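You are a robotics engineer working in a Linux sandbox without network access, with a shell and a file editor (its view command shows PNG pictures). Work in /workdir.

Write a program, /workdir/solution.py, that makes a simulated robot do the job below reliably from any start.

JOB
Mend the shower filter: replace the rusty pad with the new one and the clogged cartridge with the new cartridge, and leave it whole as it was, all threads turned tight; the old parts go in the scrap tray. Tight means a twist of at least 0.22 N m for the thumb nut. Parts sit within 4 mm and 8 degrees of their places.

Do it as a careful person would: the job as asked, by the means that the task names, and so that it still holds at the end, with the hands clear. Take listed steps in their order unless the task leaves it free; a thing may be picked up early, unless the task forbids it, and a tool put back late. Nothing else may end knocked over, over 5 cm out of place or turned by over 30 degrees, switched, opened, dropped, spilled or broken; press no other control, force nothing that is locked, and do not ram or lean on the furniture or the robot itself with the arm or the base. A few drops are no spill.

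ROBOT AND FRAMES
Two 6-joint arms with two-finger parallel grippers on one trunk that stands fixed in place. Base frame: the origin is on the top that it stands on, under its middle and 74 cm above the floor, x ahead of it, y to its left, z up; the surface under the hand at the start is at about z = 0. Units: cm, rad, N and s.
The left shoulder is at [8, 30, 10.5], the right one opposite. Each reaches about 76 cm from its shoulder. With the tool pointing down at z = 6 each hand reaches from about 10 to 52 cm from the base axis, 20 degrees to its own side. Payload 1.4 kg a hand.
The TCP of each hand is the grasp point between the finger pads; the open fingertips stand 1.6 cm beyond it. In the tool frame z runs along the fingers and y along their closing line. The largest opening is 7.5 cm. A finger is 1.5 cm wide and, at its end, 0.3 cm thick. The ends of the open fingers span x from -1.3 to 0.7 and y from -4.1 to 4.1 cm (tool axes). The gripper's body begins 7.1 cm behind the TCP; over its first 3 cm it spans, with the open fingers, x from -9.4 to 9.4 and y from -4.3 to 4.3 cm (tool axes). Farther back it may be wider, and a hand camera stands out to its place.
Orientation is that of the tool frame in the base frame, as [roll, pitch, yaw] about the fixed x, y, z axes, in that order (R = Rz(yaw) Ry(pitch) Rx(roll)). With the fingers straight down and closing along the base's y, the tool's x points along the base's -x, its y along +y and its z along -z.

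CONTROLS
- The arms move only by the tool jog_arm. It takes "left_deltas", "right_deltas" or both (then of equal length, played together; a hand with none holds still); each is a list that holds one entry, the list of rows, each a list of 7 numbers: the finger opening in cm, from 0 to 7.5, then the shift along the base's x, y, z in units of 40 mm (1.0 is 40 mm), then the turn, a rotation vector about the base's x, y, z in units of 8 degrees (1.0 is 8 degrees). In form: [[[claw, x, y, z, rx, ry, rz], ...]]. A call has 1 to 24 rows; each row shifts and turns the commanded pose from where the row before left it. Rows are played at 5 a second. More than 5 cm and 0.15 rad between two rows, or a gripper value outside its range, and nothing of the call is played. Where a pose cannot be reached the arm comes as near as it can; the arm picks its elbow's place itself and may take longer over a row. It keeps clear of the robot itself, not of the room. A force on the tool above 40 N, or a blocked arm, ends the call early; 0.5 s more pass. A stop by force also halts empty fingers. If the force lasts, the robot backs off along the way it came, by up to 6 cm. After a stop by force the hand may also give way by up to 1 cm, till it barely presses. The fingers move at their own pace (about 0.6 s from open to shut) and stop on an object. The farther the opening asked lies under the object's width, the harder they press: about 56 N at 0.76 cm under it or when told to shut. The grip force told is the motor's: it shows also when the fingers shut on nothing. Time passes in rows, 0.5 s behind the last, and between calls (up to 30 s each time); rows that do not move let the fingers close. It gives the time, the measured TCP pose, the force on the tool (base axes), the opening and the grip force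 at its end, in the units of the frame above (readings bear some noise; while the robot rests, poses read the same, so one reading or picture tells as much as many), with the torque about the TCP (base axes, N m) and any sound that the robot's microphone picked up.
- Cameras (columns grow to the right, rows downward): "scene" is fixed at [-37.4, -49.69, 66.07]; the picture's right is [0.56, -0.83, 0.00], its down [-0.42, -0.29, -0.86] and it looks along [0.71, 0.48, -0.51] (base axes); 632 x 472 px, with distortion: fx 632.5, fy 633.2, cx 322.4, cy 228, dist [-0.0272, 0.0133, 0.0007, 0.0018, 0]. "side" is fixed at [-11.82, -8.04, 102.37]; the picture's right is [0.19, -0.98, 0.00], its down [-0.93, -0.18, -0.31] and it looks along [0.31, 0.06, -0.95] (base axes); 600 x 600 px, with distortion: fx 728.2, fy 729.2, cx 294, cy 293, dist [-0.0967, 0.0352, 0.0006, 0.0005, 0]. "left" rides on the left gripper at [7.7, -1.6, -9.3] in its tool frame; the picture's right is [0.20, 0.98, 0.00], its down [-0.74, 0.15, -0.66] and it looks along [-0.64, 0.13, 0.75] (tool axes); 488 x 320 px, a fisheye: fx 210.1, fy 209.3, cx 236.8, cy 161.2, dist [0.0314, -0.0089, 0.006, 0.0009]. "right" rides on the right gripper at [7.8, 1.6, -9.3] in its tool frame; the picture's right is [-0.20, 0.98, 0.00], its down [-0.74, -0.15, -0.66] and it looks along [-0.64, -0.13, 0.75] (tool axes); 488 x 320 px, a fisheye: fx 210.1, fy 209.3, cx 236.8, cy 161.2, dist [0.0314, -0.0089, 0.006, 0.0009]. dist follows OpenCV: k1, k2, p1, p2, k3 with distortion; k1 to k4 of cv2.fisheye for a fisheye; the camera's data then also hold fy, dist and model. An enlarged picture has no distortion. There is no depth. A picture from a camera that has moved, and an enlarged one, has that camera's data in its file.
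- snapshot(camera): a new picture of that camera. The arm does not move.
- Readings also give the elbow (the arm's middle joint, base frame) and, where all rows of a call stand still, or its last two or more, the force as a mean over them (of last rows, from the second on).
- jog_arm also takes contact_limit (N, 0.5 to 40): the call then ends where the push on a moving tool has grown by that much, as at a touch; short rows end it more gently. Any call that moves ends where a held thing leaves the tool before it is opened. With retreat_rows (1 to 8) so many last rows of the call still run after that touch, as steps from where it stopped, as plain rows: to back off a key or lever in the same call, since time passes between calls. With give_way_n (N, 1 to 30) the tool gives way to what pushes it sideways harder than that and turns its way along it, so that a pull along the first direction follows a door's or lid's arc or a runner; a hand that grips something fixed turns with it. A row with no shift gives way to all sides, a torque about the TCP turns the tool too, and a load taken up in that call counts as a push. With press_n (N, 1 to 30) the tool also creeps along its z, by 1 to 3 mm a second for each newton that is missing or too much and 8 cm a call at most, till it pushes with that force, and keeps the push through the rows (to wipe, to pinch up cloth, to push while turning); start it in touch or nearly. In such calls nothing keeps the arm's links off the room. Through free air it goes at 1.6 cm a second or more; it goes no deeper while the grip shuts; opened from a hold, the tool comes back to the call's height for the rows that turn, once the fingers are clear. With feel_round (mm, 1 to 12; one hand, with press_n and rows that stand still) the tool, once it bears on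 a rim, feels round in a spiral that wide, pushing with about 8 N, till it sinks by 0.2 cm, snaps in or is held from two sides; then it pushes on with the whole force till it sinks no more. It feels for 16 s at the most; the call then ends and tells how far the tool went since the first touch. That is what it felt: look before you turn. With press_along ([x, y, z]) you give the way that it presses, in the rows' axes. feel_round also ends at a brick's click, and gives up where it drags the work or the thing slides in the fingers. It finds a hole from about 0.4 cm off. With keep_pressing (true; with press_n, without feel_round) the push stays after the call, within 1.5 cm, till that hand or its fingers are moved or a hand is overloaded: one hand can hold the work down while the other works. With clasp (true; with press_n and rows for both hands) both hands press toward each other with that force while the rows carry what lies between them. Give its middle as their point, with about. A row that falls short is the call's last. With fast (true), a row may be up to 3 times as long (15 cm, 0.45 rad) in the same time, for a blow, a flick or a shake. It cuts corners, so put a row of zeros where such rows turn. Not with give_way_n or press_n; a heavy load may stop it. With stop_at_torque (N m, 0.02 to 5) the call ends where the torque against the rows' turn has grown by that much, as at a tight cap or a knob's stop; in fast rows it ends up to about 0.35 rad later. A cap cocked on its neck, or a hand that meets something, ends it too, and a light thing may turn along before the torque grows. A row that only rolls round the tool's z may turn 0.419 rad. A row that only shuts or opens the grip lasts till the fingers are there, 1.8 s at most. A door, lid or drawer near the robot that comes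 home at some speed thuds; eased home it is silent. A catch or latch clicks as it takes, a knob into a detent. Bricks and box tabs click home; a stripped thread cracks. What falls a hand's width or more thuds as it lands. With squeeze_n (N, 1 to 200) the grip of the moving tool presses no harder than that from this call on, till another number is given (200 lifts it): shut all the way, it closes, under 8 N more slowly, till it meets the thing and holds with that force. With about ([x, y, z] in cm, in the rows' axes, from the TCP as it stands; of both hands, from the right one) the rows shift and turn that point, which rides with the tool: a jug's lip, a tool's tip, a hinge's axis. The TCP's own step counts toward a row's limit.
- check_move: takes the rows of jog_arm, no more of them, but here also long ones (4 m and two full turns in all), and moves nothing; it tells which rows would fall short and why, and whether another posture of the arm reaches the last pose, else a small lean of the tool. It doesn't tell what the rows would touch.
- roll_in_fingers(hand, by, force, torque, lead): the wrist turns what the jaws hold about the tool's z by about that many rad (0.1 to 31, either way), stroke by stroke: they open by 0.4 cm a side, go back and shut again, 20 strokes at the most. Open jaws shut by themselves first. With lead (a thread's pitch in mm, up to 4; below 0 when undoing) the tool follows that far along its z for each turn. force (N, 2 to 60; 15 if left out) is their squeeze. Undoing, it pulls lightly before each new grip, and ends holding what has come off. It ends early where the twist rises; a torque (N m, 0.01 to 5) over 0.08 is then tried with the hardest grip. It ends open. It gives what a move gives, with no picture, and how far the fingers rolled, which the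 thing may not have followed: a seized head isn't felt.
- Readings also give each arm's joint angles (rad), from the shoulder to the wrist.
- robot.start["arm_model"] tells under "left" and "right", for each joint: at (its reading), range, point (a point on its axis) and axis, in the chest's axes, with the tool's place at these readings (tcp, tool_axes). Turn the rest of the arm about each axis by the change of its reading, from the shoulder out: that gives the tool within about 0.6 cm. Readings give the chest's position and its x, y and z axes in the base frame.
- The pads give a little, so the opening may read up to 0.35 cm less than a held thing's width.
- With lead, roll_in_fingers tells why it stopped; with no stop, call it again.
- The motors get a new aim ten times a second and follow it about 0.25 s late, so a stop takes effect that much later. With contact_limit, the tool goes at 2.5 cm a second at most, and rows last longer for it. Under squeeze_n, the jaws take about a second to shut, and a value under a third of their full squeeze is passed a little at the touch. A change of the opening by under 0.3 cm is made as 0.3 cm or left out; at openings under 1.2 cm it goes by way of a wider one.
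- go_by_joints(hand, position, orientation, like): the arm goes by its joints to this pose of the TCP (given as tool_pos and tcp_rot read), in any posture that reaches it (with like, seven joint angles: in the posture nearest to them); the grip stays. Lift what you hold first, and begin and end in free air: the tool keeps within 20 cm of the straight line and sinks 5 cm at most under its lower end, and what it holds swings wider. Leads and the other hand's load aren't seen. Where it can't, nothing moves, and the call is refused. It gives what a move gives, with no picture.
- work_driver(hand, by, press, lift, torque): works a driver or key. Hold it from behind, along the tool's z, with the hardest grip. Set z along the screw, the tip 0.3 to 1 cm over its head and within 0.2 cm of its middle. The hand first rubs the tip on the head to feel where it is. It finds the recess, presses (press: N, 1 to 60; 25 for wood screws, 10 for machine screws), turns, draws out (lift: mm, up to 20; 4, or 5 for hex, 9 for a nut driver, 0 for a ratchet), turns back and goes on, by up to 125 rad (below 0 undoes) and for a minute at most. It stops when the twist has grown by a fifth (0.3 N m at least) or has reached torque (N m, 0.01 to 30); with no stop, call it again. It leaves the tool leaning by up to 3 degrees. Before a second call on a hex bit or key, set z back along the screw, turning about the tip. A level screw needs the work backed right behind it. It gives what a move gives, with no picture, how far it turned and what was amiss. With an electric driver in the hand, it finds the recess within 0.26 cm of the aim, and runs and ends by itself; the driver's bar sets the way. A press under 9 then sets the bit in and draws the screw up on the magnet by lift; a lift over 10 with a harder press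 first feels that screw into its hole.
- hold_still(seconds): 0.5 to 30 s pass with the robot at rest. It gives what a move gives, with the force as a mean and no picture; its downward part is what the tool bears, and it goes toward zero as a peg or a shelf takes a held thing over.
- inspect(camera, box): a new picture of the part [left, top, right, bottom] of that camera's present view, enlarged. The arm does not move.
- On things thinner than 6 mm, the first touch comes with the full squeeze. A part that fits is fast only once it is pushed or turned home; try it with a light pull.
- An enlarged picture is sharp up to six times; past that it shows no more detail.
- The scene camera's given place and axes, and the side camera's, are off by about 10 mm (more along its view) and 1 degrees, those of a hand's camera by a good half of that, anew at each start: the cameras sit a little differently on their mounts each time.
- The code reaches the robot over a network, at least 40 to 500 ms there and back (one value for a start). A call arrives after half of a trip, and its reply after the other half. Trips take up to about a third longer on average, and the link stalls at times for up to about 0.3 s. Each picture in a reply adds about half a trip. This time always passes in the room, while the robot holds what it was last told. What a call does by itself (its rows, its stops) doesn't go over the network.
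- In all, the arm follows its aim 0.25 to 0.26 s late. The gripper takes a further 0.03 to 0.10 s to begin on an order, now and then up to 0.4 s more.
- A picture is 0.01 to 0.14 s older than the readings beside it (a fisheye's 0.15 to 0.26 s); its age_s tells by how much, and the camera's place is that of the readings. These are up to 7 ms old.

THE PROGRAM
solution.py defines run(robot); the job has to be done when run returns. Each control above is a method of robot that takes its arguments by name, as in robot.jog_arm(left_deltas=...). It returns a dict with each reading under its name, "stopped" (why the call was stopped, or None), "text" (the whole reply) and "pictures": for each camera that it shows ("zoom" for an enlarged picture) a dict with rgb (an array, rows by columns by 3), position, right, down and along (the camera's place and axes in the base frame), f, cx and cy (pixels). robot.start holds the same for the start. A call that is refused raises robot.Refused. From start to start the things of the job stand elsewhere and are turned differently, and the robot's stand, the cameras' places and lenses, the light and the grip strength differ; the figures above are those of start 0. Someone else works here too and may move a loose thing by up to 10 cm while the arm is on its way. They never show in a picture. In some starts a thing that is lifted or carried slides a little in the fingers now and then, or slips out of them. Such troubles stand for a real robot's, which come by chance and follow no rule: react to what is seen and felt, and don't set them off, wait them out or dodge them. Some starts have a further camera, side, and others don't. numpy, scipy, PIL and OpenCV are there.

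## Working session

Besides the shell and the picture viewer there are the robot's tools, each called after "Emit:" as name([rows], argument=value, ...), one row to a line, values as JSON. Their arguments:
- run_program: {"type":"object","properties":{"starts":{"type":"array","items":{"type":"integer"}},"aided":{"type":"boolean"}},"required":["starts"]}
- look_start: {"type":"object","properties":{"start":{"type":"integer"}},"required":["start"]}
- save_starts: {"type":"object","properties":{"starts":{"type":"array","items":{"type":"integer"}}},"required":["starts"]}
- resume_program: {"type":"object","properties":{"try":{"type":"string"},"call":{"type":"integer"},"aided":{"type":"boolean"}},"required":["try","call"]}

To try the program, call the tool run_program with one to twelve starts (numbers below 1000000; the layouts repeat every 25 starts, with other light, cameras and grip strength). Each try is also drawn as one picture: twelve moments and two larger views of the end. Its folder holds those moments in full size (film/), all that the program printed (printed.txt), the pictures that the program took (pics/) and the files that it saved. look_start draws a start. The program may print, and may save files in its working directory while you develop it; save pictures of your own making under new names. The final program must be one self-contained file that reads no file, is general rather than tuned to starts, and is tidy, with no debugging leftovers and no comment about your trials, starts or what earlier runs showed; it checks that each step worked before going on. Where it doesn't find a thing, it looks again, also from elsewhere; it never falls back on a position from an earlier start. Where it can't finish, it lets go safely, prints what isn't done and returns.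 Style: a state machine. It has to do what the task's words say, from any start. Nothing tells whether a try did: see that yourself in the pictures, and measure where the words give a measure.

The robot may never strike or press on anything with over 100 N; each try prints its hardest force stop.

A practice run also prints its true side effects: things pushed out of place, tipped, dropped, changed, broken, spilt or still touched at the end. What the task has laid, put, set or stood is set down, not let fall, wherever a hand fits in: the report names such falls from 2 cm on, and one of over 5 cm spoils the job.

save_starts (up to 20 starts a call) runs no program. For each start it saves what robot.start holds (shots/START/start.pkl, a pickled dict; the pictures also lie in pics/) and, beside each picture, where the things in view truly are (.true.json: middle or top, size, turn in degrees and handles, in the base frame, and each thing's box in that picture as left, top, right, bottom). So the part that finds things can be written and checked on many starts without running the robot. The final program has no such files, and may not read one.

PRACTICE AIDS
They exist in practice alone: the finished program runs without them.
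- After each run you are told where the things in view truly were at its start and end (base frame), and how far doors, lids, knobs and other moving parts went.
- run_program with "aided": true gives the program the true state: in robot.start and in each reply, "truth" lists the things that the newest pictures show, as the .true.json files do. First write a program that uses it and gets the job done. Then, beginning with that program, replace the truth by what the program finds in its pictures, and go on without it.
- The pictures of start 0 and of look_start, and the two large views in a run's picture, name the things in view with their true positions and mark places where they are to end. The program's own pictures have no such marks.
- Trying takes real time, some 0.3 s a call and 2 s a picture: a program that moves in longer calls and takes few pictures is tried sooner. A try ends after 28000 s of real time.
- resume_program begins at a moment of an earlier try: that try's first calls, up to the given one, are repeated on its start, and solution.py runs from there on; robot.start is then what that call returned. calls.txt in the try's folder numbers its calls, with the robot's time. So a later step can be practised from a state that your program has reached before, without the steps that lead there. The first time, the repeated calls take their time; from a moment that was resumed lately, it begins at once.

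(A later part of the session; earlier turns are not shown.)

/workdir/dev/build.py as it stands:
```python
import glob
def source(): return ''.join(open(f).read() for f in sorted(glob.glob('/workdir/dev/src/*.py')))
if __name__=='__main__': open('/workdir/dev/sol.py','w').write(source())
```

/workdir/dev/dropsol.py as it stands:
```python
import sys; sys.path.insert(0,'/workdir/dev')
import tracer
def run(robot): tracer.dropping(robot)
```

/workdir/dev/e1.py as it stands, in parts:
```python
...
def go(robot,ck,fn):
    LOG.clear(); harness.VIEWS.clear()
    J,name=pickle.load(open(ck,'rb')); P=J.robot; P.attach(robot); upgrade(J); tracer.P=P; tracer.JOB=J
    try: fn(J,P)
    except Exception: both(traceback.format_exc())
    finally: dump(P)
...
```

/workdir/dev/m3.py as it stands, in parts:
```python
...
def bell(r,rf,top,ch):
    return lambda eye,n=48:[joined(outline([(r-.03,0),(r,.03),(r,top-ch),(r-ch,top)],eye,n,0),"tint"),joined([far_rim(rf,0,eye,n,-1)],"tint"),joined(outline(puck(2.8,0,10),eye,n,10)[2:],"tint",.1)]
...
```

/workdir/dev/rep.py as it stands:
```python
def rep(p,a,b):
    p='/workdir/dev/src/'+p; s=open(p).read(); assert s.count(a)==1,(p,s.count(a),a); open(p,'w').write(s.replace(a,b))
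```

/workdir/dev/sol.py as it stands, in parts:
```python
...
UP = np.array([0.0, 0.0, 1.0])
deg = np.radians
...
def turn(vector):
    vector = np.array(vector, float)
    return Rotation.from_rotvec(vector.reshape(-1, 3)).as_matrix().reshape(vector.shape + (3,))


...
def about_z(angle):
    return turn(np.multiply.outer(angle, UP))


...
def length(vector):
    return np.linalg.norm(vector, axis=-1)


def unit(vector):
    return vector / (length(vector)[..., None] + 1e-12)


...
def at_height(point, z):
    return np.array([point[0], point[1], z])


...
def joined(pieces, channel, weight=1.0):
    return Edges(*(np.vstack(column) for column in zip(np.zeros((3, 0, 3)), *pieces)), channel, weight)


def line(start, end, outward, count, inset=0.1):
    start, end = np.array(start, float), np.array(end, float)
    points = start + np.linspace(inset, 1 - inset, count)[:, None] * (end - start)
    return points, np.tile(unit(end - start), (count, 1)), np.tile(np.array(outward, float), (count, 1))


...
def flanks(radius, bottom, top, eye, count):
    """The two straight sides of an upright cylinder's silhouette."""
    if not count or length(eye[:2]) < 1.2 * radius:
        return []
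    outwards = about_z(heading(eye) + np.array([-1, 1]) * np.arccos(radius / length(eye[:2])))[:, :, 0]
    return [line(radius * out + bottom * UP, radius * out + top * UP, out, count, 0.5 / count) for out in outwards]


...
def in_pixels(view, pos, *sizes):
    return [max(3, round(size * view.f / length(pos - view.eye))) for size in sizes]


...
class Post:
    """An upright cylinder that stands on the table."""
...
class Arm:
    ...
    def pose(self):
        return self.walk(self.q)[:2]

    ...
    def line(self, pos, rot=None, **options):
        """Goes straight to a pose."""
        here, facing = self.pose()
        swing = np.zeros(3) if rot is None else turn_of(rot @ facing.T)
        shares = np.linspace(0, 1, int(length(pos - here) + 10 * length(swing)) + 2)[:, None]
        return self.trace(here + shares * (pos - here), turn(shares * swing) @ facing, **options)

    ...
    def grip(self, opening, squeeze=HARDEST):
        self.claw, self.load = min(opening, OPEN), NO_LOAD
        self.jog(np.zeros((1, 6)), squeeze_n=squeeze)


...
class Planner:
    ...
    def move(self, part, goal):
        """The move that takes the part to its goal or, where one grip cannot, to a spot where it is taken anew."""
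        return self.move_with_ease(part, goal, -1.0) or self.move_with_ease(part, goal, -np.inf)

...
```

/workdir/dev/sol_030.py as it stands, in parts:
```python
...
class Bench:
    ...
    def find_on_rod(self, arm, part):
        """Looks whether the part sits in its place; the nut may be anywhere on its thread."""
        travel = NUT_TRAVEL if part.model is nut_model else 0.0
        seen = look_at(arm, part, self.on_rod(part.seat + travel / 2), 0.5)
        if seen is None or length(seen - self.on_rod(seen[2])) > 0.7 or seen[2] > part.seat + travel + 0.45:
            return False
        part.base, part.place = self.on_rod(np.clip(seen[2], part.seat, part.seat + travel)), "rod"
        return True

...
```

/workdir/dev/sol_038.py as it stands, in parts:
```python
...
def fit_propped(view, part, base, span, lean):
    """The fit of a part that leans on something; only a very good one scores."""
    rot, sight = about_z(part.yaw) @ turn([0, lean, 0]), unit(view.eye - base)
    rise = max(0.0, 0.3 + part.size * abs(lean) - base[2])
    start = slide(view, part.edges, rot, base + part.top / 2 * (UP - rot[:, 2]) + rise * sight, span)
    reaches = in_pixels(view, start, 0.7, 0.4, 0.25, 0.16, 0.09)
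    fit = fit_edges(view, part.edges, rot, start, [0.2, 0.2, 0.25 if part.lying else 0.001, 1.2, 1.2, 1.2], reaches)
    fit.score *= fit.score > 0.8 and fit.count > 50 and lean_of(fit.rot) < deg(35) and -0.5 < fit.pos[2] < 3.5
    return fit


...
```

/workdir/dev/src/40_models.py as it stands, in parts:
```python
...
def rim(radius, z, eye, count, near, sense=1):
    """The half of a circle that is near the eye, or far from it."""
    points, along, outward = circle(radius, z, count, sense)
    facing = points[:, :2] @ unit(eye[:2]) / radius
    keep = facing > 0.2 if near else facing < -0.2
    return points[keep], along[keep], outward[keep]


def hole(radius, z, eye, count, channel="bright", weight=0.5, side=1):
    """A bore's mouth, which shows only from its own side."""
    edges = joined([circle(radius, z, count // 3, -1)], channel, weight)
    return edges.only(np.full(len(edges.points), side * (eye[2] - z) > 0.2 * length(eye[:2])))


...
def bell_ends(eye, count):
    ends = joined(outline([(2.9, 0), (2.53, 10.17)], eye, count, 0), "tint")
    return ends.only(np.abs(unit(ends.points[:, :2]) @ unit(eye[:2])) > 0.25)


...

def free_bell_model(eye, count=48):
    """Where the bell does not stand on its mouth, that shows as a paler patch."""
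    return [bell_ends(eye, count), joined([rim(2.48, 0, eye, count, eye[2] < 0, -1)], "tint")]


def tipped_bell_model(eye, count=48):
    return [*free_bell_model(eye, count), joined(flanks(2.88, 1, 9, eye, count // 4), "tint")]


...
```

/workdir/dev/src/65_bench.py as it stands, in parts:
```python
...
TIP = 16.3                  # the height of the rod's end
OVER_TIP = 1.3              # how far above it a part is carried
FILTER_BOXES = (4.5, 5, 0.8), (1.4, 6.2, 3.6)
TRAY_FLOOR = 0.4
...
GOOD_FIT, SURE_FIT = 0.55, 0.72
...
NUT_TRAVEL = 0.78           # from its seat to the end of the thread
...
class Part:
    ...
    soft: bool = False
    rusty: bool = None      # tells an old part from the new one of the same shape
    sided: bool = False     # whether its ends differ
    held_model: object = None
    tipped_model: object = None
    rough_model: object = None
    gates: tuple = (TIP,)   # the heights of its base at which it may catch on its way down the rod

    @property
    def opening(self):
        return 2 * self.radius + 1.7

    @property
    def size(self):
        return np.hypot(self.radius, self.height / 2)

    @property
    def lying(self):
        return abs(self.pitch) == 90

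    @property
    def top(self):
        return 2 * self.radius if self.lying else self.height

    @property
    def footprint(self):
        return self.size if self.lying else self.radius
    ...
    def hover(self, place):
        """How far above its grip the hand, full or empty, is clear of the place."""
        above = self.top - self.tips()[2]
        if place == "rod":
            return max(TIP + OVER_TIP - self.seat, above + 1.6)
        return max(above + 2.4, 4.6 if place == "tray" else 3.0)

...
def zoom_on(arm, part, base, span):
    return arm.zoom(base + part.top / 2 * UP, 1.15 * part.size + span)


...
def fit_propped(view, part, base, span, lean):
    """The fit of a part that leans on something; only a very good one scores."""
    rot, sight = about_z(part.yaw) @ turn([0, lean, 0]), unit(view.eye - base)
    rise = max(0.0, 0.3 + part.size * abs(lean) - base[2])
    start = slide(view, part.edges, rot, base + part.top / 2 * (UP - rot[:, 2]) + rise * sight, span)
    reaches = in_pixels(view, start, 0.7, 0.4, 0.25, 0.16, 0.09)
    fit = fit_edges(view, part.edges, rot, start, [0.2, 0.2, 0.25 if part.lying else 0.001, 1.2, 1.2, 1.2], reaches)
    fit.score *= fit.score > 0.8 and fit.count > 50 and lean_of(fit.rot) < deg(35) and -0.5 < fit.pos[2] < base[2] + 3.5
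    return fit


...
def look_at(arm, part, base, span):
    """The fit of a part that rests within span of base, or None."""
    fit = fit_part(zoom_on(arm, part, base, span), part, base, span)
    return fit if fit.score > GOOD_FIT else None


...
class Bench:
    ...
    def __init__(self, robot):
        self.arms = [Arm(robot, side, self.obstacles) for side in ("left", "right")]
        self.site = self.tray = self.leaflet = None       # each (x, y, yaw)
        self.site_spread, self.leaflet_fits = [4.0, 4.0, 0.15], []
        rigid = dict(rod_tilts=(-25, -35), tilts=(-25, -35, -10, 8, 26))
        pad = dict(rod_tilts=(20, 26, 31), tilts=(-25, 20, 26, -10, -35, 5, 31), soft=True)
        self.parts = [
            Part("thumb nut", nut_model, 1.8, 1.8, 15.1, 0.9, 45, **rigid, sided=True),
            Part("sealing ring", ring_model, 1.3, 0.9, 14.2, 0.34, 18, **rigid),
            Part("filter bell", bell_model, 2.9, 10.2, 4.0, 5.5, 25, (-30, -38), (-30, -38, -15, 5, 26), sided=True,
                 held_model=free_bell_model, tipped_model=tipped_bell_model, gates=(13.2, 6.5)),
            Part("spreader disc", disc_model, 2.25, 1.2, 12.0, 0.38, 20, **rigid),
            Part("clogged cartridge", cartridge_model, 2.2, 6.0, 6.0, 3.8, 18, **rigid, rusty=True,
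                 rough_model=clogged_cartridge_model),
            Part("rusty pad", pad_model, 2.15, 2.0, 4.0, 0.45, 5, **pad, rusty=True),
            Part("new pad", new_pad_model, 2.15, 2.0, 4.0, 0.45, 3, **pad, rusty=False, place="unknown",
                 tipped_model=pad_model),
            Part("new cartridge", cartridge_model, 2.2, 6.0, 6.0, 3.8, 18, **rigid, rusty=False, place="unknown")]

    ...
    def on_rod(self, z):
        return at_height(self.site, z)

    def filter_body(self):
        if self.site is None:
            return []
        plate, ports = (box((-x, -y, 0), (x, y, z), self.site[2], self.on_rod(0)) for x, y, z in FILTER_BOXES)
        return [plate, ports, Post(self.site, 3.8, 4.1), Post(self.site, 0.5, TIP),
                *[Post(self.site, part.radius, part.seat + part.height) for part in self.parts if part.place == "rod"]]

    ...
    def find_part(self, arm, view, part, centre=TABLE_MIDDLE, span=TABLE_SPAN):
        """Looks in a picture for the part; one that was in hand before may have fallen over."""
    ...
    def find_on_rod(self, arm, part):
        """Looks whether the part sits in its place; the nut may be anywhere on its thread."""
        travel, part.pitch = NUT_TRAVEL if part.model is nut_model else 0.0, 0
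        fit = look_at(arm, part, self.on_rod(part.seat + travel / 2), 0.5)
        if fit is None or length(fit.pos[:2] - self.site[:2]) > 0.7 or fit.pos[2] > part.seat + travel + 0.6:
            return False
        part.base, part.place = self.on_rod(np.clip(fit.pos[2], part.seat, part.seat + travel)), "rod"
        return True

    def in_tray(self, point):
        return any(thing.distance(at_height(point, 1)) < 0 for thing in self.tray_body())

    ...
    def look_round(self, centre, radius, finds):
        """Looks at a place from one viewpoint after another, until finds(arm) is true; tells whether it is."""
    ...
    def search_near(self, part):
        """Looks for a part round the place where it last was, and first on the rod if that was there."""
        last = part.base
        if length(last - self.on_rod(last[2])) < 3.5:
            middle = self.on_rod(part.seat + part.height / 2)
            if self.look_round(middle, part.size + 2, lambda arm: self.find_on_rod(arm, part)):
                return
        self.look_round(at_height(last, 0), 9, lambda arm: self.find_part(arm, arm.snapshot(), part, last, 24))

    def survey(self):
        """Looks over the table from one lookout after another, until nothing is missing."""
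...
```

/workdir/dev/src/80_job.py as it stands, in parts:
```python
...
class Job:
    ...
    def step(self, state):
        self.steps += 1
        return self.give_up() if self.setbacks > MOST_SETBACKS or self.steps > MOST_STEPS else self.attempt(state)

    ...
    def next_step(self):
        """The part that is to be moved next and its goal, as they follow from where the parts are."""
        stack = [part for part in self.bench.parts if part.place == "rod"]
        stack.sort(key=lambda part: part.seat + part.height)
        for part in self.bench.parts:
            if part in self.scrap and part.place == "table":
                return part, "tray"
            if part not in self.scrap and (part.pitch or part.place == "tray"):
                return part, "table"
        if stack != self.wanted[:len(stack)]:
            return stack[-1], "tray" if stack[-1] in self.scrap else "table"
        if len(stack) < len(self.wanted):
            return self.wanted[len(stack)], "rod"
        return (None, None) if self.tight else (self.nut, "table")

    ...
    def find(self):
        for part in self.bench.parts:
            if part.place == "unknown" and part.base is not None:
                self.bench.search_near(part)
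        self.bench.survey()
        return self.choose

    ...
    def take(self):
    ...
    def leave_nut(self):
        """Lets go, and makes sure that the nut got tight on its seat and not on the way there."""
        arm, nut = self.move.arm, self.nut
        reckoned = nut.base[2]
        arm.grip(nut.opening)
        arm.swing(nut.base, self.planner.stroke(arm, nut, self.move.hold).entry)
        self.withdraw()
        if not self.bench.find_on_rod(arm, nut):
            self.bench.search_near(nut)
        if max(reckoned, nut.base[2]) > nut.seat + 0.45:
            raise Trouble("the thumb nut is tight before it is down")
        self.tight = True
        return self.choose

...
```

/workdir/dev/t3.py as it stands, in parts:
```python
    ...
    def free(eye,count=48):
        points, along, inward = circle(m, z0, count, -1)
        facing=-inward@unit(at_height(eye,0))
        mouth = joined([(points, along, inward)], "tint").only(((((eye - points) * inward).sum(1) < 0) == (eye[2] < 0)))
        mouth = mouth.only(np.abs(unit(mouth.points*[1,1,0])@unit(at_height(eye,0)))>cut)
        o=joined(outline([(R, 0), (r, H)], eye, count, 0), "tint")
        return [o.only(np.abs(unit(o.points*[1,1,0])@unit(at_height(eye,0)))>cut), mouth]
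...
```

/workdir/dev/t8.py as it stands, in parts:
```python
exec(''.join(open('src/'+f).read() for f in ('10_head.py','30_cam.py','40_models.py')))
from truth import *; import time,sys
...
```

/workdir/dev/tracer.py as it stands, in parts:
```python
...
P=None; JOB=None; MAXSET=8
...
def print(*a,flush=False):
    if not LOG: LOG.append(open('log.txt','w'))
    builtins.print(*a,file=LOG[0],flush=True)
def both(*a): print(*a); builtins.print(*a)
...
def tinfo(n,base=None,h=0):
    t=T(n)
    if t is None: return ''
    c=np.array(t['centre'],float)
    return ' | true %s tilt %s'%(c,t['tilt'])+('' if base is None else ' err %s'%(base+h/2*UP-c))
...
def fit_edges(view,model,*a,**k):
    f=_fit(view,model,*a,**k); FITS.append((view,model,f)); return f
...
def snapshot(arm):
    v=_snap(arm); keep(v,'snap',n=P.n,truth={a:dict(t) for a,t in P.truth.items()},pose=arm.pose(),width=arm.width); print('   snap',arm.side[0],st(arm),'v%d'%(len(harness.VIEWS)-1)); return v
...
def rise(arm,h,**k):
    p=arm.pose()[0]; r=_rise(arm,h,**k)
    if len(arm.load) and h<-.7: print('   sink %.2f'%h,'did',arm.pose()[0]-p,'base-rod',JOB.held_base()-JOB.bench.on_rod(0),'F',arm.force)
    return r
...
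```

```bash
cd /workdir/dev; cat > /tmp/p5.py <<'EOF'
import sys; sys.path.insert(0,'/workdir/dev')
from rep import rep
rep('65_bench.py','''-0.5 < fit.pos[2] < base[2] + 3.5''','''-0.5 < fit.pos[2] < 3.5''')
rep('40_models.py','''def free_bell_model(eye, count=48):
    """Where the bell does not stand on its mouth, that shows as a paler patch."""
    return [bell_ends(eye, count), joined([rim(2.48, 0, eye, count, eye[2] < 0, -1)], "tint")]


def tipped_bell_model(eye, count=48):
    return [*free_bell_model(eye, count), joined(flanks(2.88, 1, 9, eye, count // 4), "tint")]
''','''def bell_mouth(eye, count):
    """Where the bell does not stand on its mouth, that shows as a paler patch."""
    return joined([rim(2.48, 0, eye, count, eye[2] < 0, -1)], "tint")


def held_bell_model(eye, count=48):
    return [bell_ends(eye, count), bell_mouth(eye, count)]


def hanging_bell_model(eye, count=48):
    return [bell_ends(eye, count), joined(flanks(2.88, 1, 9, eye, count // 4), "tint")]


def tipped_bell_model(eye, count=48):
    return [*hanging_bell_model(eye, count), bell_mouth(eye, count)]
''')
rep('65_bench.py','held_model=free_bell_model, tipped_model=tipped_bell_model, gates=(13.2, 6.5)),','held_model=held_bell_model, tipped_model=tipped_bell_model, gates=(13.2, HANGING)),')
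rep('65_bench.py','''FILTER_BOXES =''','''HANGING = 6.5               # the height of the bell's mouth when its roof rests on the rod's end
FILTER_BOXES =''')
rep('65_bench.py','''    def in_tray(self, point):''','''    def find_hanging(self, arm, part):
        """Looks whether the part is the bell and hangs on the rod's end, which has missed its hole."""
        if part.model is not bell_model:
            return False
        base = self.on_rod(HANGING)
        view = zoom_on(arm, part, base, 1.0)
        reaches = in_pixels(view, base, 0.7, 0.4, 0.25, 0.16, 0.09)
        fit = fit_edges(view, hanging_bell_model, np.eye(3), base, [0.1, 0.1, 0.001, 0.4, 0.4, 0.15], reaches)
        if fit.score < SURE_FIT or fit.count < 40:
            return False
        part.base, part.place = base, "rod"
        return True

    def in_tray(self, point):''')
rep('65_bench.py','''        """Looks for a part round the place where it last was, and first on the rod if that was there."""
        last = part.base
        if length(last - self.on_rod(last[2])) < 3.5:
            middle = self.on_rod(part.seat + part.height / 2)
            if self.look_round(middle, part.size + 2, lambda arm: self.find_on_rod(arm, part)):
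                return
        self.look_round(at_height(last, 0), 9, lambda arm: self.find_part(arm, arm.snapshot(), part, last, 24))
''','''        last = at_height(part.base, 0)
        return self.look_round(last, 9, lambda arm: self.find_part(arm, arm.snapshot(), part, last, 24))

    def search_rod(self, part):
        """Looks for the part on the rod, if its seat is free."""
        return all(other.level < part.level for other in self.stack()) and self.look_round(
            self.on_rod(part.seat + part.height / 2), part.size + 2,
            lambda arm: self.find_hanging(arm, part) or self.find_on_rod(arm, part))

    def search(self, part):
        """Looks for a lost part on the rod and round the place where it last was, the likelier first."""
        if length(part.base[:2] - self.site[:2]) < 3.5:
            return self.search_rod(part) or self.search_near(part)
        return self.search_near(part) or self.search_rod(part)
''')
rep('65_bench.py','''    def filter_body(self):''','''    def stack(self):
        return sorted((part for part in self.parts if part.place == "rod"), key=lambda part: part.level)

    def filter_body(self):''')
rep('65_bench.py','''                *[Post(self.site, part.radius, part.seat + part.height) for part in self.parts if part.place == "rod"]]''','''                *[Post(self.site, part.radius, TIP + 0.5 if part.hangs else part.level) for part in self.stack()]]''')
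rep('65_bench.py','''    @property
    def lying(self):''','''    @property
    def level(self):
        """The height of its top in the whole filter."""
        return self.seat + self.height

    @property
    def hangs(self):
        return self.place == "rod" and self.base is not None and self.base[2] > self.seat + 1

    @property
    def lying(self):''')
rep('65_bench.py','''            return max(TIP + OVER_TIP - self.seat, above + 1.6)''','''            return max(TIP + OVER_TIP - (HANGING if self.hangs else self.seat), above + 1.6)''')
rep('65_bench.py','''        travel, part.pitch = NUT_TRAVEL if part.model is nut_model else 0.0, 0
        fit = look_at(arm, part, self.on_rod(part.seat + travel / 2), 0.5)''','''        travel = NUT_TRAVEL if part.model is nut_model else 0.0
        fit = look_at(arm, part, self.on_rod(part.seat + travel / 2), 0.5)''')
rep('65_bench.py','''        """Looks for the part on the rod, if its seat is free."""
''','''        """Looks for the part on the rod, if its seat is free."""
        part.pitch = 0
''')
rep('80_job.py','''        stack = [part for part in self.bench.parts if part.place == "rod"]
        stack.sort(key=lambda part: part.seat + part.height)
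''','''        stack = self.bench.stack()
''')
rep('80_job.py','''(part.pitch or part.place == "tray"):''','''(part.pitch or part.hangs or part.place == "tray"):''')
rep('80_job.py','''                self.bench.search_near(part)
        self.bench.survey()''','''                self.bench.search(part)
        self.bench.survey()''')
rep('80_job.py','''            self.bench.search_near(nut)''','''            self.bench.search(nut)''')
EOF
python3 /tmp/p5.py; python3 build.py; sed -i 's/^sol.rusty_pad_model=.*/sol.free_bell_model=None/' tracer.py
cat >> e1.py <<'EOF'
def hang2(J,P):
    B=J.bench; bell=J.bell; rng=np.random.default_rng(1)
    for k,ang in enumerate((0,180,60)):
        m=J.move; arm=m.arm
        pos,rot=arm.pose(); side=about_z(deg(ang))@unit(at_height(rot[:,0],0)); sw=turn(deg(6)*np.cross(UP,side)); piv=B.on_rod(10)
        arm.rise(3.6,step=1.5); p=arm.pose()[0]; arm.line(piv+sw@(p-piv),sw@rot,rest=2); arm.rise(-.7); arm.grip(bell.opening)
        bell.place='hand'; s=J.recover
        while not (s==J.choose and bell.place=='table'):
            print('[%d]'%P.n,s.__name__); s=J.step(J.find if s==J.review else s)
        B.find_on_rod(arm,B.parts[3]); B.search_rod(replace(B.parts[3],height=1.21)); both(ang,tinfo('spreader disc'),tinfo('filter bell'))
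        J.move=J.planner.move(bell,'rod'); s=J.take
        while s!=J.choose: s=J.step(s)
        J.move=J.planner.move(bell,'table'); J.take()
EOF
cat > ../solution.py <<'EOF'
import sys; sys.path.insert(0,'/workdir/dev')
import e1
def run(robot): e1.go(robot,'/workdir/runs/039_start209/ck_0237_lift.pkl',e1.hang2)
EOF
```

```text
(no output)
```

Emit:
resume_program(try="039_start209", call=237, aided=true)

```text
start 209: the program ran to its end; ended at 784 s after 253 calls; force stops 0; side effects: sf bell is still touched; picture: runs/045_start209/film.png
truly, at the start (base frame, cm): new pad middle [35.1, -27.5, 1.0], turned 91.0 degrees; new cartridge middle [24.1, -13.2, 3.0], turned -97.0 degrees; spreader disc middle [23.5, 5.0, 12.6], turned -90.0 degrees; filter bell middle [23.5, 5.0, 9.1], turned -90.0 degrees; sealing ring middle [23.5, 5.0, 14.6], turned -90.0 degrees; thumb nut middle [23.5, 5.0, 16.0], turned -90.0 degrees; rusty pad middle [23.5, 5.0, 5.0], turned -90.0 degrees; clogged cartridge middle [23.5, 5.0, 9.0], turned -90.0 degrees; scrap tray top [30.3, 38.8, 0.4], turned -81.0 degrees; scrap tray middle [30.3, 38.8, 1.5], turned -81.0 degrees; leaflet middle [49.1, 1.3, 13.3], turned -84.0 degrees
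truly, at the end (base frame, cm): new pad middle [35.1, -27.5, 1.0], turned 91.0 degrees; new cartridge middle [24.1, -13.2, 3.0], turned -97.0 degrees; spreader disc middle [23.4, 4.9, 12.6], turned -86.0 degrees; filter bell middle [23.5, 5.0, 9.1], turned -46.0 degrees; sealing ring middle [33.6, -7.3, 0.5], turned -70.0 degrees; thumb nut middle [23.5, 21.3, 0.9], turned 1.0 degrees; rusty pad middle [23.5, 4.9, 5.0], turned -89.0 degrees; clogged cartridge middle [23.5, 4.9, 9.0], turned -88.0 degrees; scrap tray top [30.3, 38.8, 0.4], turned -81.0 degrees; scrap tray middle [30.3, 38.8, 1.5], turned -81.0 degrees; leaflet middle [49.1, 1.3, 13.3], turned -84.0 degrees
0  | true [23.6  5.1 12.6] tilt 0  | true [ 25.9 -41.9   5.1] tilt 0
180  | true [23.4  4.9 12.6] tilt 0  | true [ 26.  -42.1   5.1] tilt 0
!! 391 thread: the right hand cannot get there with the filter bell
60  | true [23.4  4.9 12.6] tilt 0  | true [ 26.9 -42.6   5.1] tilt 0
```

```bash
cd /workdir/dev; ./lg 045_start209 recover 60 'snap|rusty|lowered|sink|touch'
```

```text
[241] recover
[243] review
[246] choose
[246] take
[256] lift
 hand r filter bell v0 0.72/61 shift [1.7 -0.1 -3.24] turn [-1.42 1.43] w 5.73 | true [23.5 5.1 20.5] tilt 6 err [-0.05 1.75 -0.8 ]
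[261] set_down
 hand r filter bell v1 0.74/62 shift [-0.79 0.02 0.32] turn [-0.33 -11.25] w 5.73 | true [24.9 -40.3 13. ] tilt 7 err [-0.42 0.17 -0.52]
 look r filter bell v2 0.80/86 at [25.1 -41.77 -0.09] moved [-0.38 0.33 0.17] | true [25.9 -41.9 5.1] tilt 0 err [-0.8 0.13 -0.09]
 look r spreader disc v3 0.00/0 NONE | true [23.6 5.1 12.6] tilt 0 err [-1.48 -0.5 0. ]
 look l spreader disc v4 0.63/70 at [22.47 5.33 11.95] moved [-0.14 0.23 -0.05] | true [23.6 5.1 12.6] tilt 0 err [-1.13 0.23 -0.05]
0 | true [23.6 5.1 12.6] tilt 0 | true [25.9 -41.9 5.1] tilt 0
 look r filter bell v5 0.83/86 at [25.29 -41.82 -0.03] moved [0.11 -0.05 0.07] | true [25.9 -41.9 5.1] tilt 0 err [-0.61 0.08 -0.03]
 look r filter bell v6 0.78/86 at [25.51 -41.8 0.22] moved [0.15 -0.04 0.25] | true [25.9 -41.9 5.1] tilt 0 err [-0.39 0.1 0.22]
 hand r filter bell v7 0.92/60 shift [0.01 -0.11 -0.18] turn [-1.12 -0.78] w 5.76 | true [18.6 6.9 22.7] tilt 1 err [-0.68 0.03 0.03]
 look r filter bell v8 0.74/39 at [22.53 4.99 3.44] moved [-0.09 -0.11 -0.56] | true [23.5 4.9 9.1] tilt 0 err [-0.97 0.09 -0.56]
[333] recover
[335] review
 look l filter bell v9 0.66/83 at [22.58 5.14 3.95] moved [-0.04 0.04 -0.05] | true [23.5 4.9 9.1] tilt 0 err [-0.92 0.24 -0.05]
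[339] choose
[339] take
[350] lift
 hand r filter bell v10 0.72/60 NONE w 5.73 | true [23.5 5.1 23.2] tilt 0 err [-0.83 0.03 -0.2 ]
[355] set_down
 hand r filter bell v11 1.00/60 shift [0.13 0.03 0.11] turn [-0.09 -1.35] w 5.73 | true [26. -41.8 12.4] tilt 1 err [-0.48 0.17 -0.04]
 look r filter bell v12 0.80/86 at [25.26 -42.06 -0.01] moved [-0.29 0.09 -0.21] | true [26. -42.1 5.1] tilt 0 err [-0.74 0.04 -0.01]
 look r spreader disc v13 0.00/0 NONE | true [23.4 4.9 12.6] tilt 0 err [-1.28 -0.3 0. ]
 look l spreader disc v14 0.64/70 at [22.46 5.16 11.95] moved [-0.16 0.07 -0.05] | true [23.4 4.9 12.6] tilt 0 err [-0.94 0.26 -0.05]
180 | true [23.4 4.9 12.6] tilt 0 | true [26. -42.1 5.1] tilt 0
 look r filter bell v15 0.84/86 at [25.32 -42.14 -0.1 ] moved [-0.01 -0.14 -0.08] | true [26. -42.1 5.1] tilt 0 err [-0.68 -0.04 -0.1 ]
 look r filter bell v16 0.60/87 at [25.62 -42.49 -0.28] moved [0.22 -0.43 -0.18] | true [26. -42.1 5.1] tilt 0 err [-0.38 -0.39 -0.28]
 hand r filter bell v17 0.89/61 shift [0.23 -0.11 -3.88] turn [-1.03 -4.81] w 5.7 | true [18.5 6.8 19.6] tilt 1 err [-0.92 0.11 -0.48]
!! 391 thread: the right hand cannot get there with the filter bell
 hand r filter bell v18 0.85/60 shift [-0. -0.03 -0. ] turn [-0.28 0.02] w 5.7 | true [18.5 6.8 19.6] tilt 1 err [-0.92 0.11 -0.48]
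 hand r filter bell v19 0.90/60 shift [-0.01 -0.02 0.01] turn [-0.18 -0.11] w 5.7 | true [26. -41.8 12.9] tilt 3 err [-0.51 0.09 -0.59]
 look r filter bell v20 0.81/74 at [25.21 -41.96 -0.05] moved [-0.42 0.16 0.22] | true [25.9 -41.9 5.1] tilt 0 err [-0.69 -0.06 -0.05]
 look r filter bell v21 0.80/86 at [25.28 -41.85 -0.04] moved [-0.01 0.09 0.01] | true [25.9 -41.9 5.1] tilt 0 err [-0.62 0.05 -0.04]
 look r filter bell v22 0.80/86 at [25.43 -41.91 0.2 ] moved [0.08 -0.12 0.24] | true [25.9 -41.9 5.1] tilt 0 err [-0.47 -0.01 0.2 ]
[432] recover
[434] review
 look r filter bell v24 0.53/68 NONE | true [26.9 -42.6 5.1] tilt 0 err [-1.04 0.39 -0.01]
 look r filter bell p180 v25 0.22/54 NONE | true [26.9 -42.6 5.1] tilt 0 err [-0.31 0.73 -0.13]
 look r filter bell v27 0.90/70 at [26.22 -42.69 -0.13] moved [0.25 -0.37 -0.13] | true [26.9 -42.6 5.1] tilt 0 err [-0.68 -0.09 -0.13]
 look r filter bell p180 v28 0.71/62 at [26.23 -42.95 -0.35] moved [0.26 -0.63 -0.35] | true [26.9 -42.6 5.1] tilt 0 err [-0.67 -0.35 -0.35]
 look r spreader disc v29 0.00/0 NONE | true [23.4 4.9 12.6] tilt 0 err [-1.28 -0.3 0. ]
 look l spreader disc v30 0.60/70 at [22.5 5.15 12.02] moved [-0.12 0.05 0.02] | true [23.4 4.9 12.6] tilt 0 err [-0.9 0.25 0.03]
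60 | true [23.4 4.9 12.6] tilt 0 | true [26.9 -42.6 5.1] tilt 0
 look r filter bell v31 0.84/86 at [26.29 -42.63 -0.08] moved [-0.04 0.06 0.04] | true [26.9 -42.6 5.1] tilt 0 err [-0.61 -0.03 -0.08]
 look r filter bell v32 0.81/86 at [26.48 -42.64 0.21] moved [0.14 -0.07 0.3 ] | true [26.9 -42.6 5.1] tilt 0 err [-0.42 -0.04 0.21]
 hand r filter bell v33 0.92/60 shift [-0.09 -0.12 -0.17] turn [-1.21 -1.04] w 5.76 | true [18.6 6.9 22.8] tilt 1 err [-0.68 -0.03 0.02]
 look r filter bell v34 0.83/41 at [22.57 5.02 4.07] moved [-0.05 -0.08 0.07] | true [23.5 5. 9.1] tilt 0 err [-0.93 0.02 0.07]
```

```bash
cd /workdir/dev; cp dropsol.py ../solution.py; rm -f ../runs/0{29,30}_*/views.pkl; cat > mon.sh <<'EOF'
#!/bin/bash
for i in $(seq 400); do echo "$(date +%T) avail $(free -m | awk '/Mem/{print $7, "shared", $5}') $(ps -eo rss,user --sort=-rss | awk 'NR>1 && $1>40000{printf "%d%s ",$1/1024,substr($2,1,1)}')"; sleep 20; done > /tmp/mon.txt
EOF
chmod +x mon.sh; nohup setsid ./mon.sh >/dev/null 2>&1 &
sleep 1
```

```text
(no output)
```

Emit:
run_program(starts=[225,226,227,228,229,230,231,232], aided=true)

```text
start 225: the program ran to its end; ended at 1996 s after 1283 calls; force stops 0; side effects: sf nut is still touched; sf old core was dropped, not set down; picture: runs/046_start225/film.png
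truly, at the start (base frame, cm): new pad middle [16.3, -15.0, 1.0], turned -114.0 degrees; new cartridge middle [31.5, -27.7, 3.0], turned -142.0 degrees; spreader disc middle [23.5, -5.0, 12.6], turned -90.0 degrees; filter bell middle [23.5, -5.0, 9.1], turned -90.0 degrees; sealing ring middle [23.5, -5.0, 14.6], turned -90.0 degrees; thumb nut middle [23.5, -5.0, 16.0], turned -90.0 degrees; rusty pad middle [23.5, -5.0, 5.0], turned -90.0 degrees; clogged cartridge middle [23.5, -5.0, 9.0], turned -90.0 degrees; scrap tray top [26.6, 14.3, 0.4], turned -93.0 degrees; scrap tray middle [26.6, 14.3, 1.5], turned -93.0 degrees; leaflet middle [49.4, 1.1, 13.3], turned -93.0 degrees
truly, at the end (base frame, cm): new pad middle [23.5, -5.1, 5.0], turned 73.0 degrees; new cartridge middle [23.5, -5.1, 9.0], turned -77.0 degrees; spreader disc middle [23.4, -5.1, 12.6], turned -57.0 degrees; filter bell middle [23.5, -5.1, 9.1], turned -88.0 degrees; sealing ring middle [23.5, -4.9, 14.7], turned -90.0 degrees; thumb nut middle [23.5, -5.0, 16.7], turned -137.0 degrees; rusty pad middle [26.9, 18.0, 1.4], turned 90.0 degrees; clogged cartridge middle [26.5, 11.2, 3.4], turned 28.0 degrees; scrap tray top [26.7, 14.6, 0.4], turned -93.0 degrees; scrap tray middle [26.7, 14.6, 1.5], turned -93.0 degrees; leaflet middle [49.4, 1.1, 13.3], turned -93.0 degrees
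DROPPED filter bell from [ 28. -10.  22.]
!! 243 set_down: dropped
!! 338 review: not to be seen: filter bell
!! 438 find: not to be seen: filter bell
DROPPED clogged cartridge from [24.  5.  8.]
!! 542 set_down: dropped
!! 639 take: the clogged cartridge is not where it was
DROPPED clogged cartridge from [26. 26.  7.]
!! 683 set_down: dropped
!! 715 take: the thumb nut is not where it was
!! 985 lift: the right hand has lost its load
end: calls 1283 t 1995.8 real 2251 cpu 194 setbacks 8

start 226: the program ran to its end; ended at 1303 s after 604 calls; force stops 0; side effects: none; picture: runs/046_start226/film.png
truly, at the start (base frame, cm): new pad middle [38.8, -12.2, 1.0], turned -55.0 degrees; new cartridge middle [35.5, -29.9, 3.0], turned 179.0 degrees; spreader disc middle [28.5, -15.0, 12.6], turned -90.0 degrees; filter bell middle [28.5, -15.0, 9.1], turned -90.0 degrees; sealing ring middle [28.5, -15.0, 14.6], turned -90.0 degrees; thumb nut middle [28.5, -15.0, 16.0], turned -90.0 degrees; rusty pad middle [28.5, -15.0, 5.0], turned -90.0 degrees; clogged cartridge middle [28.5, -15.0, 9.0], turned -90.0 degrees; scrap tray top [27.9, 14.4, 0.4], turned -75.0 degrees; scrap tray middle [27.9, 14.4, 1.5], turned -75.0 degrees; leaflet middle [58.5, -5.7, 13.3], turned -78.0 degrees
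truly, at the end (base frame, cm): new pad middle [28.5, -15.0, 5.0], turned 172.0 degrees; new cartridge middle [28.5, -15.0, 9.0], turned -148.0 degrees; spreader disc middle [28.5, -15.0, 12.6], turned -91.0 degrees; filter bell middle [28.5, -15.1, 9.1], turned -108.0 degrees; thumb nut middle [6.7, -17.7, 0.9], turned -22.0 degrees; rusty pad middle [27.3, 17.3, 1.4], turned -54.0 degrees; clogged cartridge middle [28.6, 11.7, 3.4], turned -17.0 degrees; scrap tray top [27.9, 14.3, 0.4], turned -75.0 degrees; scrap tray middle [27.9, 14.3, 1.5], turned -75.0 degrees
DROPPED thumb nut from [15. -7.  4.]
!! 173 set_down: dropped
DROPPED rusty pad from [ 37. -13.  19.]
!! 334 set_down: dropped
DROPPED filter bell from [ 33. -32.  11.]
!! 497 thread: dropped
!! 573 choose: neither hand gets the thumb nut to the rod
!! 576 choose: neither hand gets the thumb nut to the rod
!! 580 choose: neither hand gets the thumb nut to the rod
!! 585 choose: neither hand gets the thumb nut to the rod
!! 590 choose: neither hand gets the thumb nut to the rod
!! 594 choose: neither hand gets the thumb nut to the rod
!! 599 choose: neither hand gets the thumb nut to the rod
!! 604 choose: neither hand gets the thumb nut to the rod
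end: calls 604 t 1300.8 real 1424 cpu 49 setbacks 11

start 227: the program ran to its end; ended at 1308 s after 793 calls; force stops 0; side effects: sf nut is still touched; picture: runs/046_start227/film.png
truly, at the start (base frame, cm): new pad middle [36.0, -1.6, 1.0], turned -17.0 degrees; new cartridge middle [23.3, -2.0, 3.0], turned 151.0 degrees; spreader disc middle [28.5, 10.0, 12.6], turned -90.0 degrees; filter bell middle [28.5, 10.0, 9.1], turned -90.0 degrees; sealing ring middle [28.5, 10.0, 14.6], turned -90.0 degrees; thumb nut middle [28.5, 10.0, 16.0], turned -90.0 degrees; rusty pad middle [28.5, 10.0, 5.0], turned -90.0 degrees; clogged cartridge middle [28.5, 10.0, 9.0], turned -90.0 degrees; scrap tray top [24.5, 36.6, 0.4], turned -63.0 degrees; scrap tray middle [24.5, 36.6, 1.5], turned -63.0 degrees; leaflet middle [60.2, 12.4, 13.3], turned -97.0 degrees
truly, at the end (base frame, cm): new pad middle [28.5, 10.0, 5.0], turned 12.0 degrees; new cartridge middle [28.5, 9.9, 9.0], turned -160.0 degrees; spreader disc middle [28.4, 9.9, 12.6], turned -52.0 degrees; filter bell middle [28.4, 9.9, 9.1], turned -88.0 degrees; sealing ring middle [28.4, 10.0, 14.7], turned -86.0 degrees; thumb nut middle [28.5, 10.0, 16.7], turned -55.0 degrees; rusty pad middle [22.3, 34.0, 1.4], turned -94.0 degrees; clogged cartridge middle [27.5, 38.0, 3.4], turned 136.0 degrees; scrap tray top [24.5, 36.6, 0.4], turned -63.0 degrees; scrap tray middle [24.5, 36.6, 1.5], turned -63.0 degrees; leaflet middle [60.2, 12.4, 13.3], turned -97.0 degrees
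DROPPED spreader disc from [33. 13. 18.]
!! 278 set_down: dropped
DROPPED clogged cartridge from [34. 19. 14.]
!! 320 set_down: dropped
!! 388 lift: the left hand has lost its load
!! 421 take: the clogged cartridge is not where it was
DROPPED clogged cartridge from [31. 39.  7.]
!! 460 set_down: dropped
end: calls 793 t 1308.3 real 1551 cpu 51 setbacks 5

start 228: the program ran to its end; ended at 1536 s after 840 calls; force stops 0; side effects: sf nut is still touched; picture: runs/046_start228/film.png
truly, at the start (base frame, cm): new pad middle [12.2, -20.1, 1.0], turned -126.0 degrees; new cartridge middle [24.6, -20.0, 3.0], turned 17.0 degrees; spreader disc middle [23.5, -5.0, 12.6], turned -90.0 degrees; filter bell middle [23.5, -5.0, 9.1], turned -90.0 degrees; sealing ring middle [23.5, -5.0, 14.6], turned -90.0 degrees; thumb nut middle [23.5, -5.0, 16.0], turned -90.0 degrees; rusty pad middle [23.5, -5.0, 5.0], turned -90.0 degrees; clogged cartridge middle [23.5, -5.0, 9.0], turned -90.0 degrees; scrap tray top [23.4, 31.0, 0.4], turned -106.0 degrees; scrap tray middle [23.4, 31.0, 1.5], turned -106.0 degrees; leaflet middle [53.9, -15.6, 13.3], turned -71.0 degrees
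truly, at the end (base frame, cm): new pad middle [23.6, -5.0, 5.0], turned 40.0 degrees; new cartridge middle [23.5, -5.0, 9.0], turned 0.0 degrees; spreader disc middle [23.5, -4.9, 12.6], turned -66.0 degrees; filter bell middle [23.5, -4.9, 9.1], turned -73.0 degrees; sealing ring middle [23.5, -5.0, 14.7], turned -46.0 degrees; thumb nut middle [23.5, -5.0, 16.7], turned -65.0 degrees; rusty pad middle [22.5, 27.7, 1.4], turned -174.0 degrees; clogged cartridge middle [24.4, 34.5, 3.4], turned 63.0 degrees; scrap tray top [23.4, 31.0, 0.4], turned -106.0 degrees; leaflet middle [53.9, -15.6, 13.3], turned -71.0 degrees; scrap tray middle [23.4, 31.0, 1.5], turned -106.0 degrees
DROPPED thumb nut from [27.  4.  7.]
!! 194 set_down: dropped
DROPPED filter bell from [27.  1. 17.]
!! 314 set_down: dropped
!! 405 review: not to be seen: filter bell
DROPPED filter bell from [33.  3. 12.]
!! 449 set_down: dropped
end: calls 840 t 1535.8 real 1691 cpu 99 setbacks 4

start 229: the program ran to its end; ended at 1650 s after 1068 calls; force stops 0; side effects: sf nut is still touched; picture: runs/046_start229/film.png
truly, at the start (base frame, cm): new pad middle [28.2, -0.9, 1.0], turned -112.0 degrees; new cartridge middle [33.3, -19.7, 3.0], turned -127.0 degrees; spreader disc middle [28.5, 10.0, 12.6], turned -90.0 degrees; filter bell middle [28.5, 10.0, 9.1], turned -90.0 degrees; sealing ring middle [28.5, 10.0, 14.6], turned -90.0 degrees; thumb nut middle [28.5, 10.0, 16.0], turned -90.0 degrees; rusty pad middle [28.5, 10.0, 5.0], turned -90.0 degrees; clogged cartridge middle [28.5, 10.0, 9.0], turned -90.0 degrees; scrap tray top [31.2, 29.5, 0.4], turned -109.0 degrees; scrap tray middle [31.2, 29.5, 1.5], turned -109.0 degrees; leaflet middle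 [56.6, 4.7, 13.3], turned -90.0 degrees
truly, at the end (base frame, cm): new pad middle [28.5, 10.0, 5.0], turned 51.0 degrees; new cartridge middle [28.4, 10.0, 9.0], turned -83.0 degrees; spreader disc middle [28.5, 10.0, 12.6], turned -143.0 degrees; filter bell middle [28.4, 10.0, 9.1], turned -81.0 degrees; sealing ring middle [28.5, 10.0, 14.7], turned -89.0 degrees; thumb nut middle [28.5, 10.1, 17.1], turned -79.0 degrees; rusty pad middle [27.1, 30.6, 1.4], turned -73.0 degrees; clogged cartridge middle [34.4, 28.6, 3.4], turned -83.0 degrees; scrap tray top [31.2, 29.5, 0.4], turned -109.0 degrees; scrap tray middle [31.2, 29.5, 1.5], turned -109.0 degrees; leaflet middle [56.6, 4.7, 13.3], turned -90.0 degrees
DROPPED thumb nut from [15. 10.  4.]
!! 193 set_down: dropped
DROPPED filter bell from [26.  3. 15.]
!! 300 set_down: dropped
DROPPED filter bell from [19. -5. 10.]
!! 363 set_down: dropped
!! 611 seat: something holds the left hand back
!! 634 take: something holds the left hand back
!! 671 take: the new pad is not where it was
!! 734 seat: the new pad does not reach its seat
!! 735 lay_aside: the right hand has lost its load
!! 881 seat: the filter bell does not reach its seat
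end: calls 1068 t 1650.0 real 1980 cpu 80 setbacks 9

start 230: the program ran to its end; ended at 1761 s after 826 calls; force stops 0; side effects: sf old core was dropped, not set down; picture: runs/046_start230/film.png
truly, at the start (base frame, cm): new pad middle [26.6, -38.6, 1.0], turned 78.0 degrees; new cartridge middle [40.0, -14.6, 3.0], turned 151.0 degrees; spreader disc middle [28.5, -15.0, 12.6], turned -90.0 degrees; filter bell middle [28.5, -15.0, 9.1], turned -90.0 degrees; sealing ring middle [28.5, -15.0, 14.6], turned -90.0 degrees; thumb nut middle [28.5, -15.0, 16.0], turned -90.0 degrees; rusty pad middle [28.5, -15.0, 5.0], turned -90.0 degrees; clogged cartridge middle [28.5, -15.0, 9.0], turned -90.0 degrees; scrap tray top [20.7, 12.9, 0.4], turned -123.0 degrees; leaflet middle [57.2, -14.8, 13.3], turned -94.0 degrees; scrap tray middle [20.7, 12.9, 1.5], turned -123.0 degrees
truly, at the end (base frame, cm): new pad middle [26.6, -38.6, 1.0], turned 78.0 degrees; new cartridge middle [40.0, -14.6, 3.0], turned 151.0 degrees; spreader disc middle [14.1, -7.7, 0.6], turned -9.0 degrees; filter bell middle [37.4, -4.7, 5.1], turned -69.0 degrees; sealing ring middle [8.6, 8.7, 0.5], turned 2.0 degrees; thumb nut middle [35.8, -22.3, 0.9], turned -49.0 degrees; rusty pad middle [28.5, -15.1, 5.0], turned -90.0 degrees; clogged cartridge middle [72.0, 12.3, 2.2], turned 168.0 degrees; scrap tray top [20.3, 13.1, 0.4], turned -120.0 degrees; scrap tray middle [20.3, 13.1, 1.5], turned -120.0 degrees
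DROPPED thumb nut from [ 36. -29.   5.]
!! 173 set_down: dropped
DROPPED sealing ring from [26. -8. 14.]
!! 190 set_down: dropped
DROPPED clogged cartridge from [30. -8. 15.]
!! 264 set_down: dropped
!! 331 review: not to be seen: clogged cartridge
!! 405 find: not to be seen: clogged cartridge
!! 471 find: not to be seen: clogged cartridge
!! 539 find: not to be seen: clogged cartridge
!! 607 find: not to be seen: clogged cartridge
!! 681 find: not to be seen: clogged cartridge
!! 752 find: not to be seen: clogged cartridge
!! 826 find: not to be seen: clogged cartridge
end: calls 826 t 1761.1 real 1908 cpu 314 setbacks 11

start 231: the program ran to its end; ended at 1102 s after 700 calls; force stops 0; side effects: sf nut is still touched; picture: runs/046_start231/film.png
truly, at the start (base frame, cm): new pad middle [33.2, -8.4, 1.0], turned -90.0 degrees; new cartridge middle [33.6, -33.7, 3.0], turned -109.0 degrees; spreader disc middle [23.5, -5.0, 12.6], turned -90.0 degrees; filter bell middle [23.5, -5.0, 9.1], turned -90.0 degrees; sealing ring middle [23.5, -5.0, 14.6], turned -90.0 degrees; thumb nut middle [23.5, -5.0, 16.0], turned -90.0 degrees; rusty pad middle [23.5, -5.0, 5.0], turned -90.0 degrees; clogged cartridge middle [23.5, -5.0, 9.0], turned -90.0 degrees; scrap tray top [26.1, 12.8, 0.4], turned -113.0 degrees; scrap tray middle [26.1, 12.8, 1.5], turned -113.0 degrees; leaflet middle [52.6, -3.9, 13.3], turned -98.0 degrees
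truly, at the end (base frame, cm): new pad middle [23.6, -4.9, 5.0], turned 160.0 degrees; new cartridge middle [23.4, -5.1, 9.0], turned -31.0 degrees; spreader disc middle [23.6, -5.1, 12.6], turned -97.0 degrees; filter bell middle [23.5, -5.0, 9.1], turned -121.0 degrees; sealing ring middle [23.5, -5.1, 14.7], turned -15.0 degrees; thumb nut middle [23.5, -5.0, 16.7], turned -138.0 degrees; rusty pad middle [27.3, 15.8, 1.4], turned 81.0 degrees; clogged cartridge middle [24.6, 10.0, 3.4], turned -80.0 degrees; scrap tray top [26.1, 12.8, 0.4], turned -113.0 degrees; scrap tray middle [26.1, 12.8, 1.5], turned -113.0 degrees; leaflet middle [52.8, -4.0, 13.3], turned -99.0 degrees
DROPPED sealing ring from [ 26. -14.  15.]
!! 189 set_down: dropped
DROPPED filter bell from [36. 11. 14.]
!! 221 set_down: dropped
DROPPED rusty pad from [ 26. -33.   6.]
!! 460 set_down: dropped
end: calls 700 t 1101.5 real 1308 cpu 47 setbacks 3

start 232: the program ran to its end; ended at 1455 s after 750 calls; force stops 0; side effects: sf nut is still touched; picture: runs/046_start232/film.png
truly, at the start (base frame, cm): new pad middle [29.8, -38.5, 1.0], turned 122.0 degrees; new cartridge middle [31.5, -4.1, 3.0], turned -160.0 degrees; spreader disc middle [28.5, -15.0, 12.6], turned -90.0 degrees; filter bell middle [28.5, -15.0, 9.1], turned -90.0 degrees; sealing ring middle [28.5, -15.0, 14.6], turned -90.0 degrees; thumb nut middle [28.5, -15.0, 16.0], turned -90.0 degrees; rusty pad middle [28.5, -15.0, 5.0], turned -90.0 degrees; clogged cartridge middle [28.5, -15.0, 9.0], turned -90.0 degrees; scrap tray top [20.5, 12.6, 0.4], turned -63.0 degrees; leaflet middle [55.2, -14.8, 13.3], turned -87.0 degrees; scrap tray middle [20.5, 12.6, 1.5], turned -63.0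 degrees
truly, at the end (base frame, cm): new pad middle [28.5, -15.0, 5.0], turned -3.0 degrees; new cartridge middle [28.5, -14.9, 9.0], turned 67.0 degrees; spreader disc middle [28.4, -15.0, 12.6], turned -92.0 degrees; filter bell middle [28.5, -15.0, 9.1], turned -91.0 degrees; sealing ring middle [28.5, -15.0, 14.7], turned -90.0 degrees; thumb nut middle [28.5, -15.0, 16.7], turned -40.0 degrees; rusty pad middle [17.2, 16.4, 1.4], turned -102.0 degrees; clogged cartridge middle [20.3, 10.8, 3.4], turned -42.0 degrees; scrap tray top [19.7, 14.1, 0.4], turned -72.0 degrees; leaflet middle [55.2, -14.8, 13.3], turned -87.0 degrees; scrap tray middle [19.7, 14.1, 1.5], turned -72.0 degrees
DROPPED clogged cartridge from [25. -6. 20.]
!! 274 set_down: dropped
DROPPED new cartridge from [ 26. -10.  17.]
!! 492 thread: dropped
end: calls 750 t 1454.9 real 1663 cpu 66 setbacks 2
```

```bash
awk 'NR%8==0' /tmp/mon.txt | head -20; pkill -f mon.sh
```

```text
awk: fatal: cannot open file `/tmp/mon.txt' for reading: No such file or directory
```

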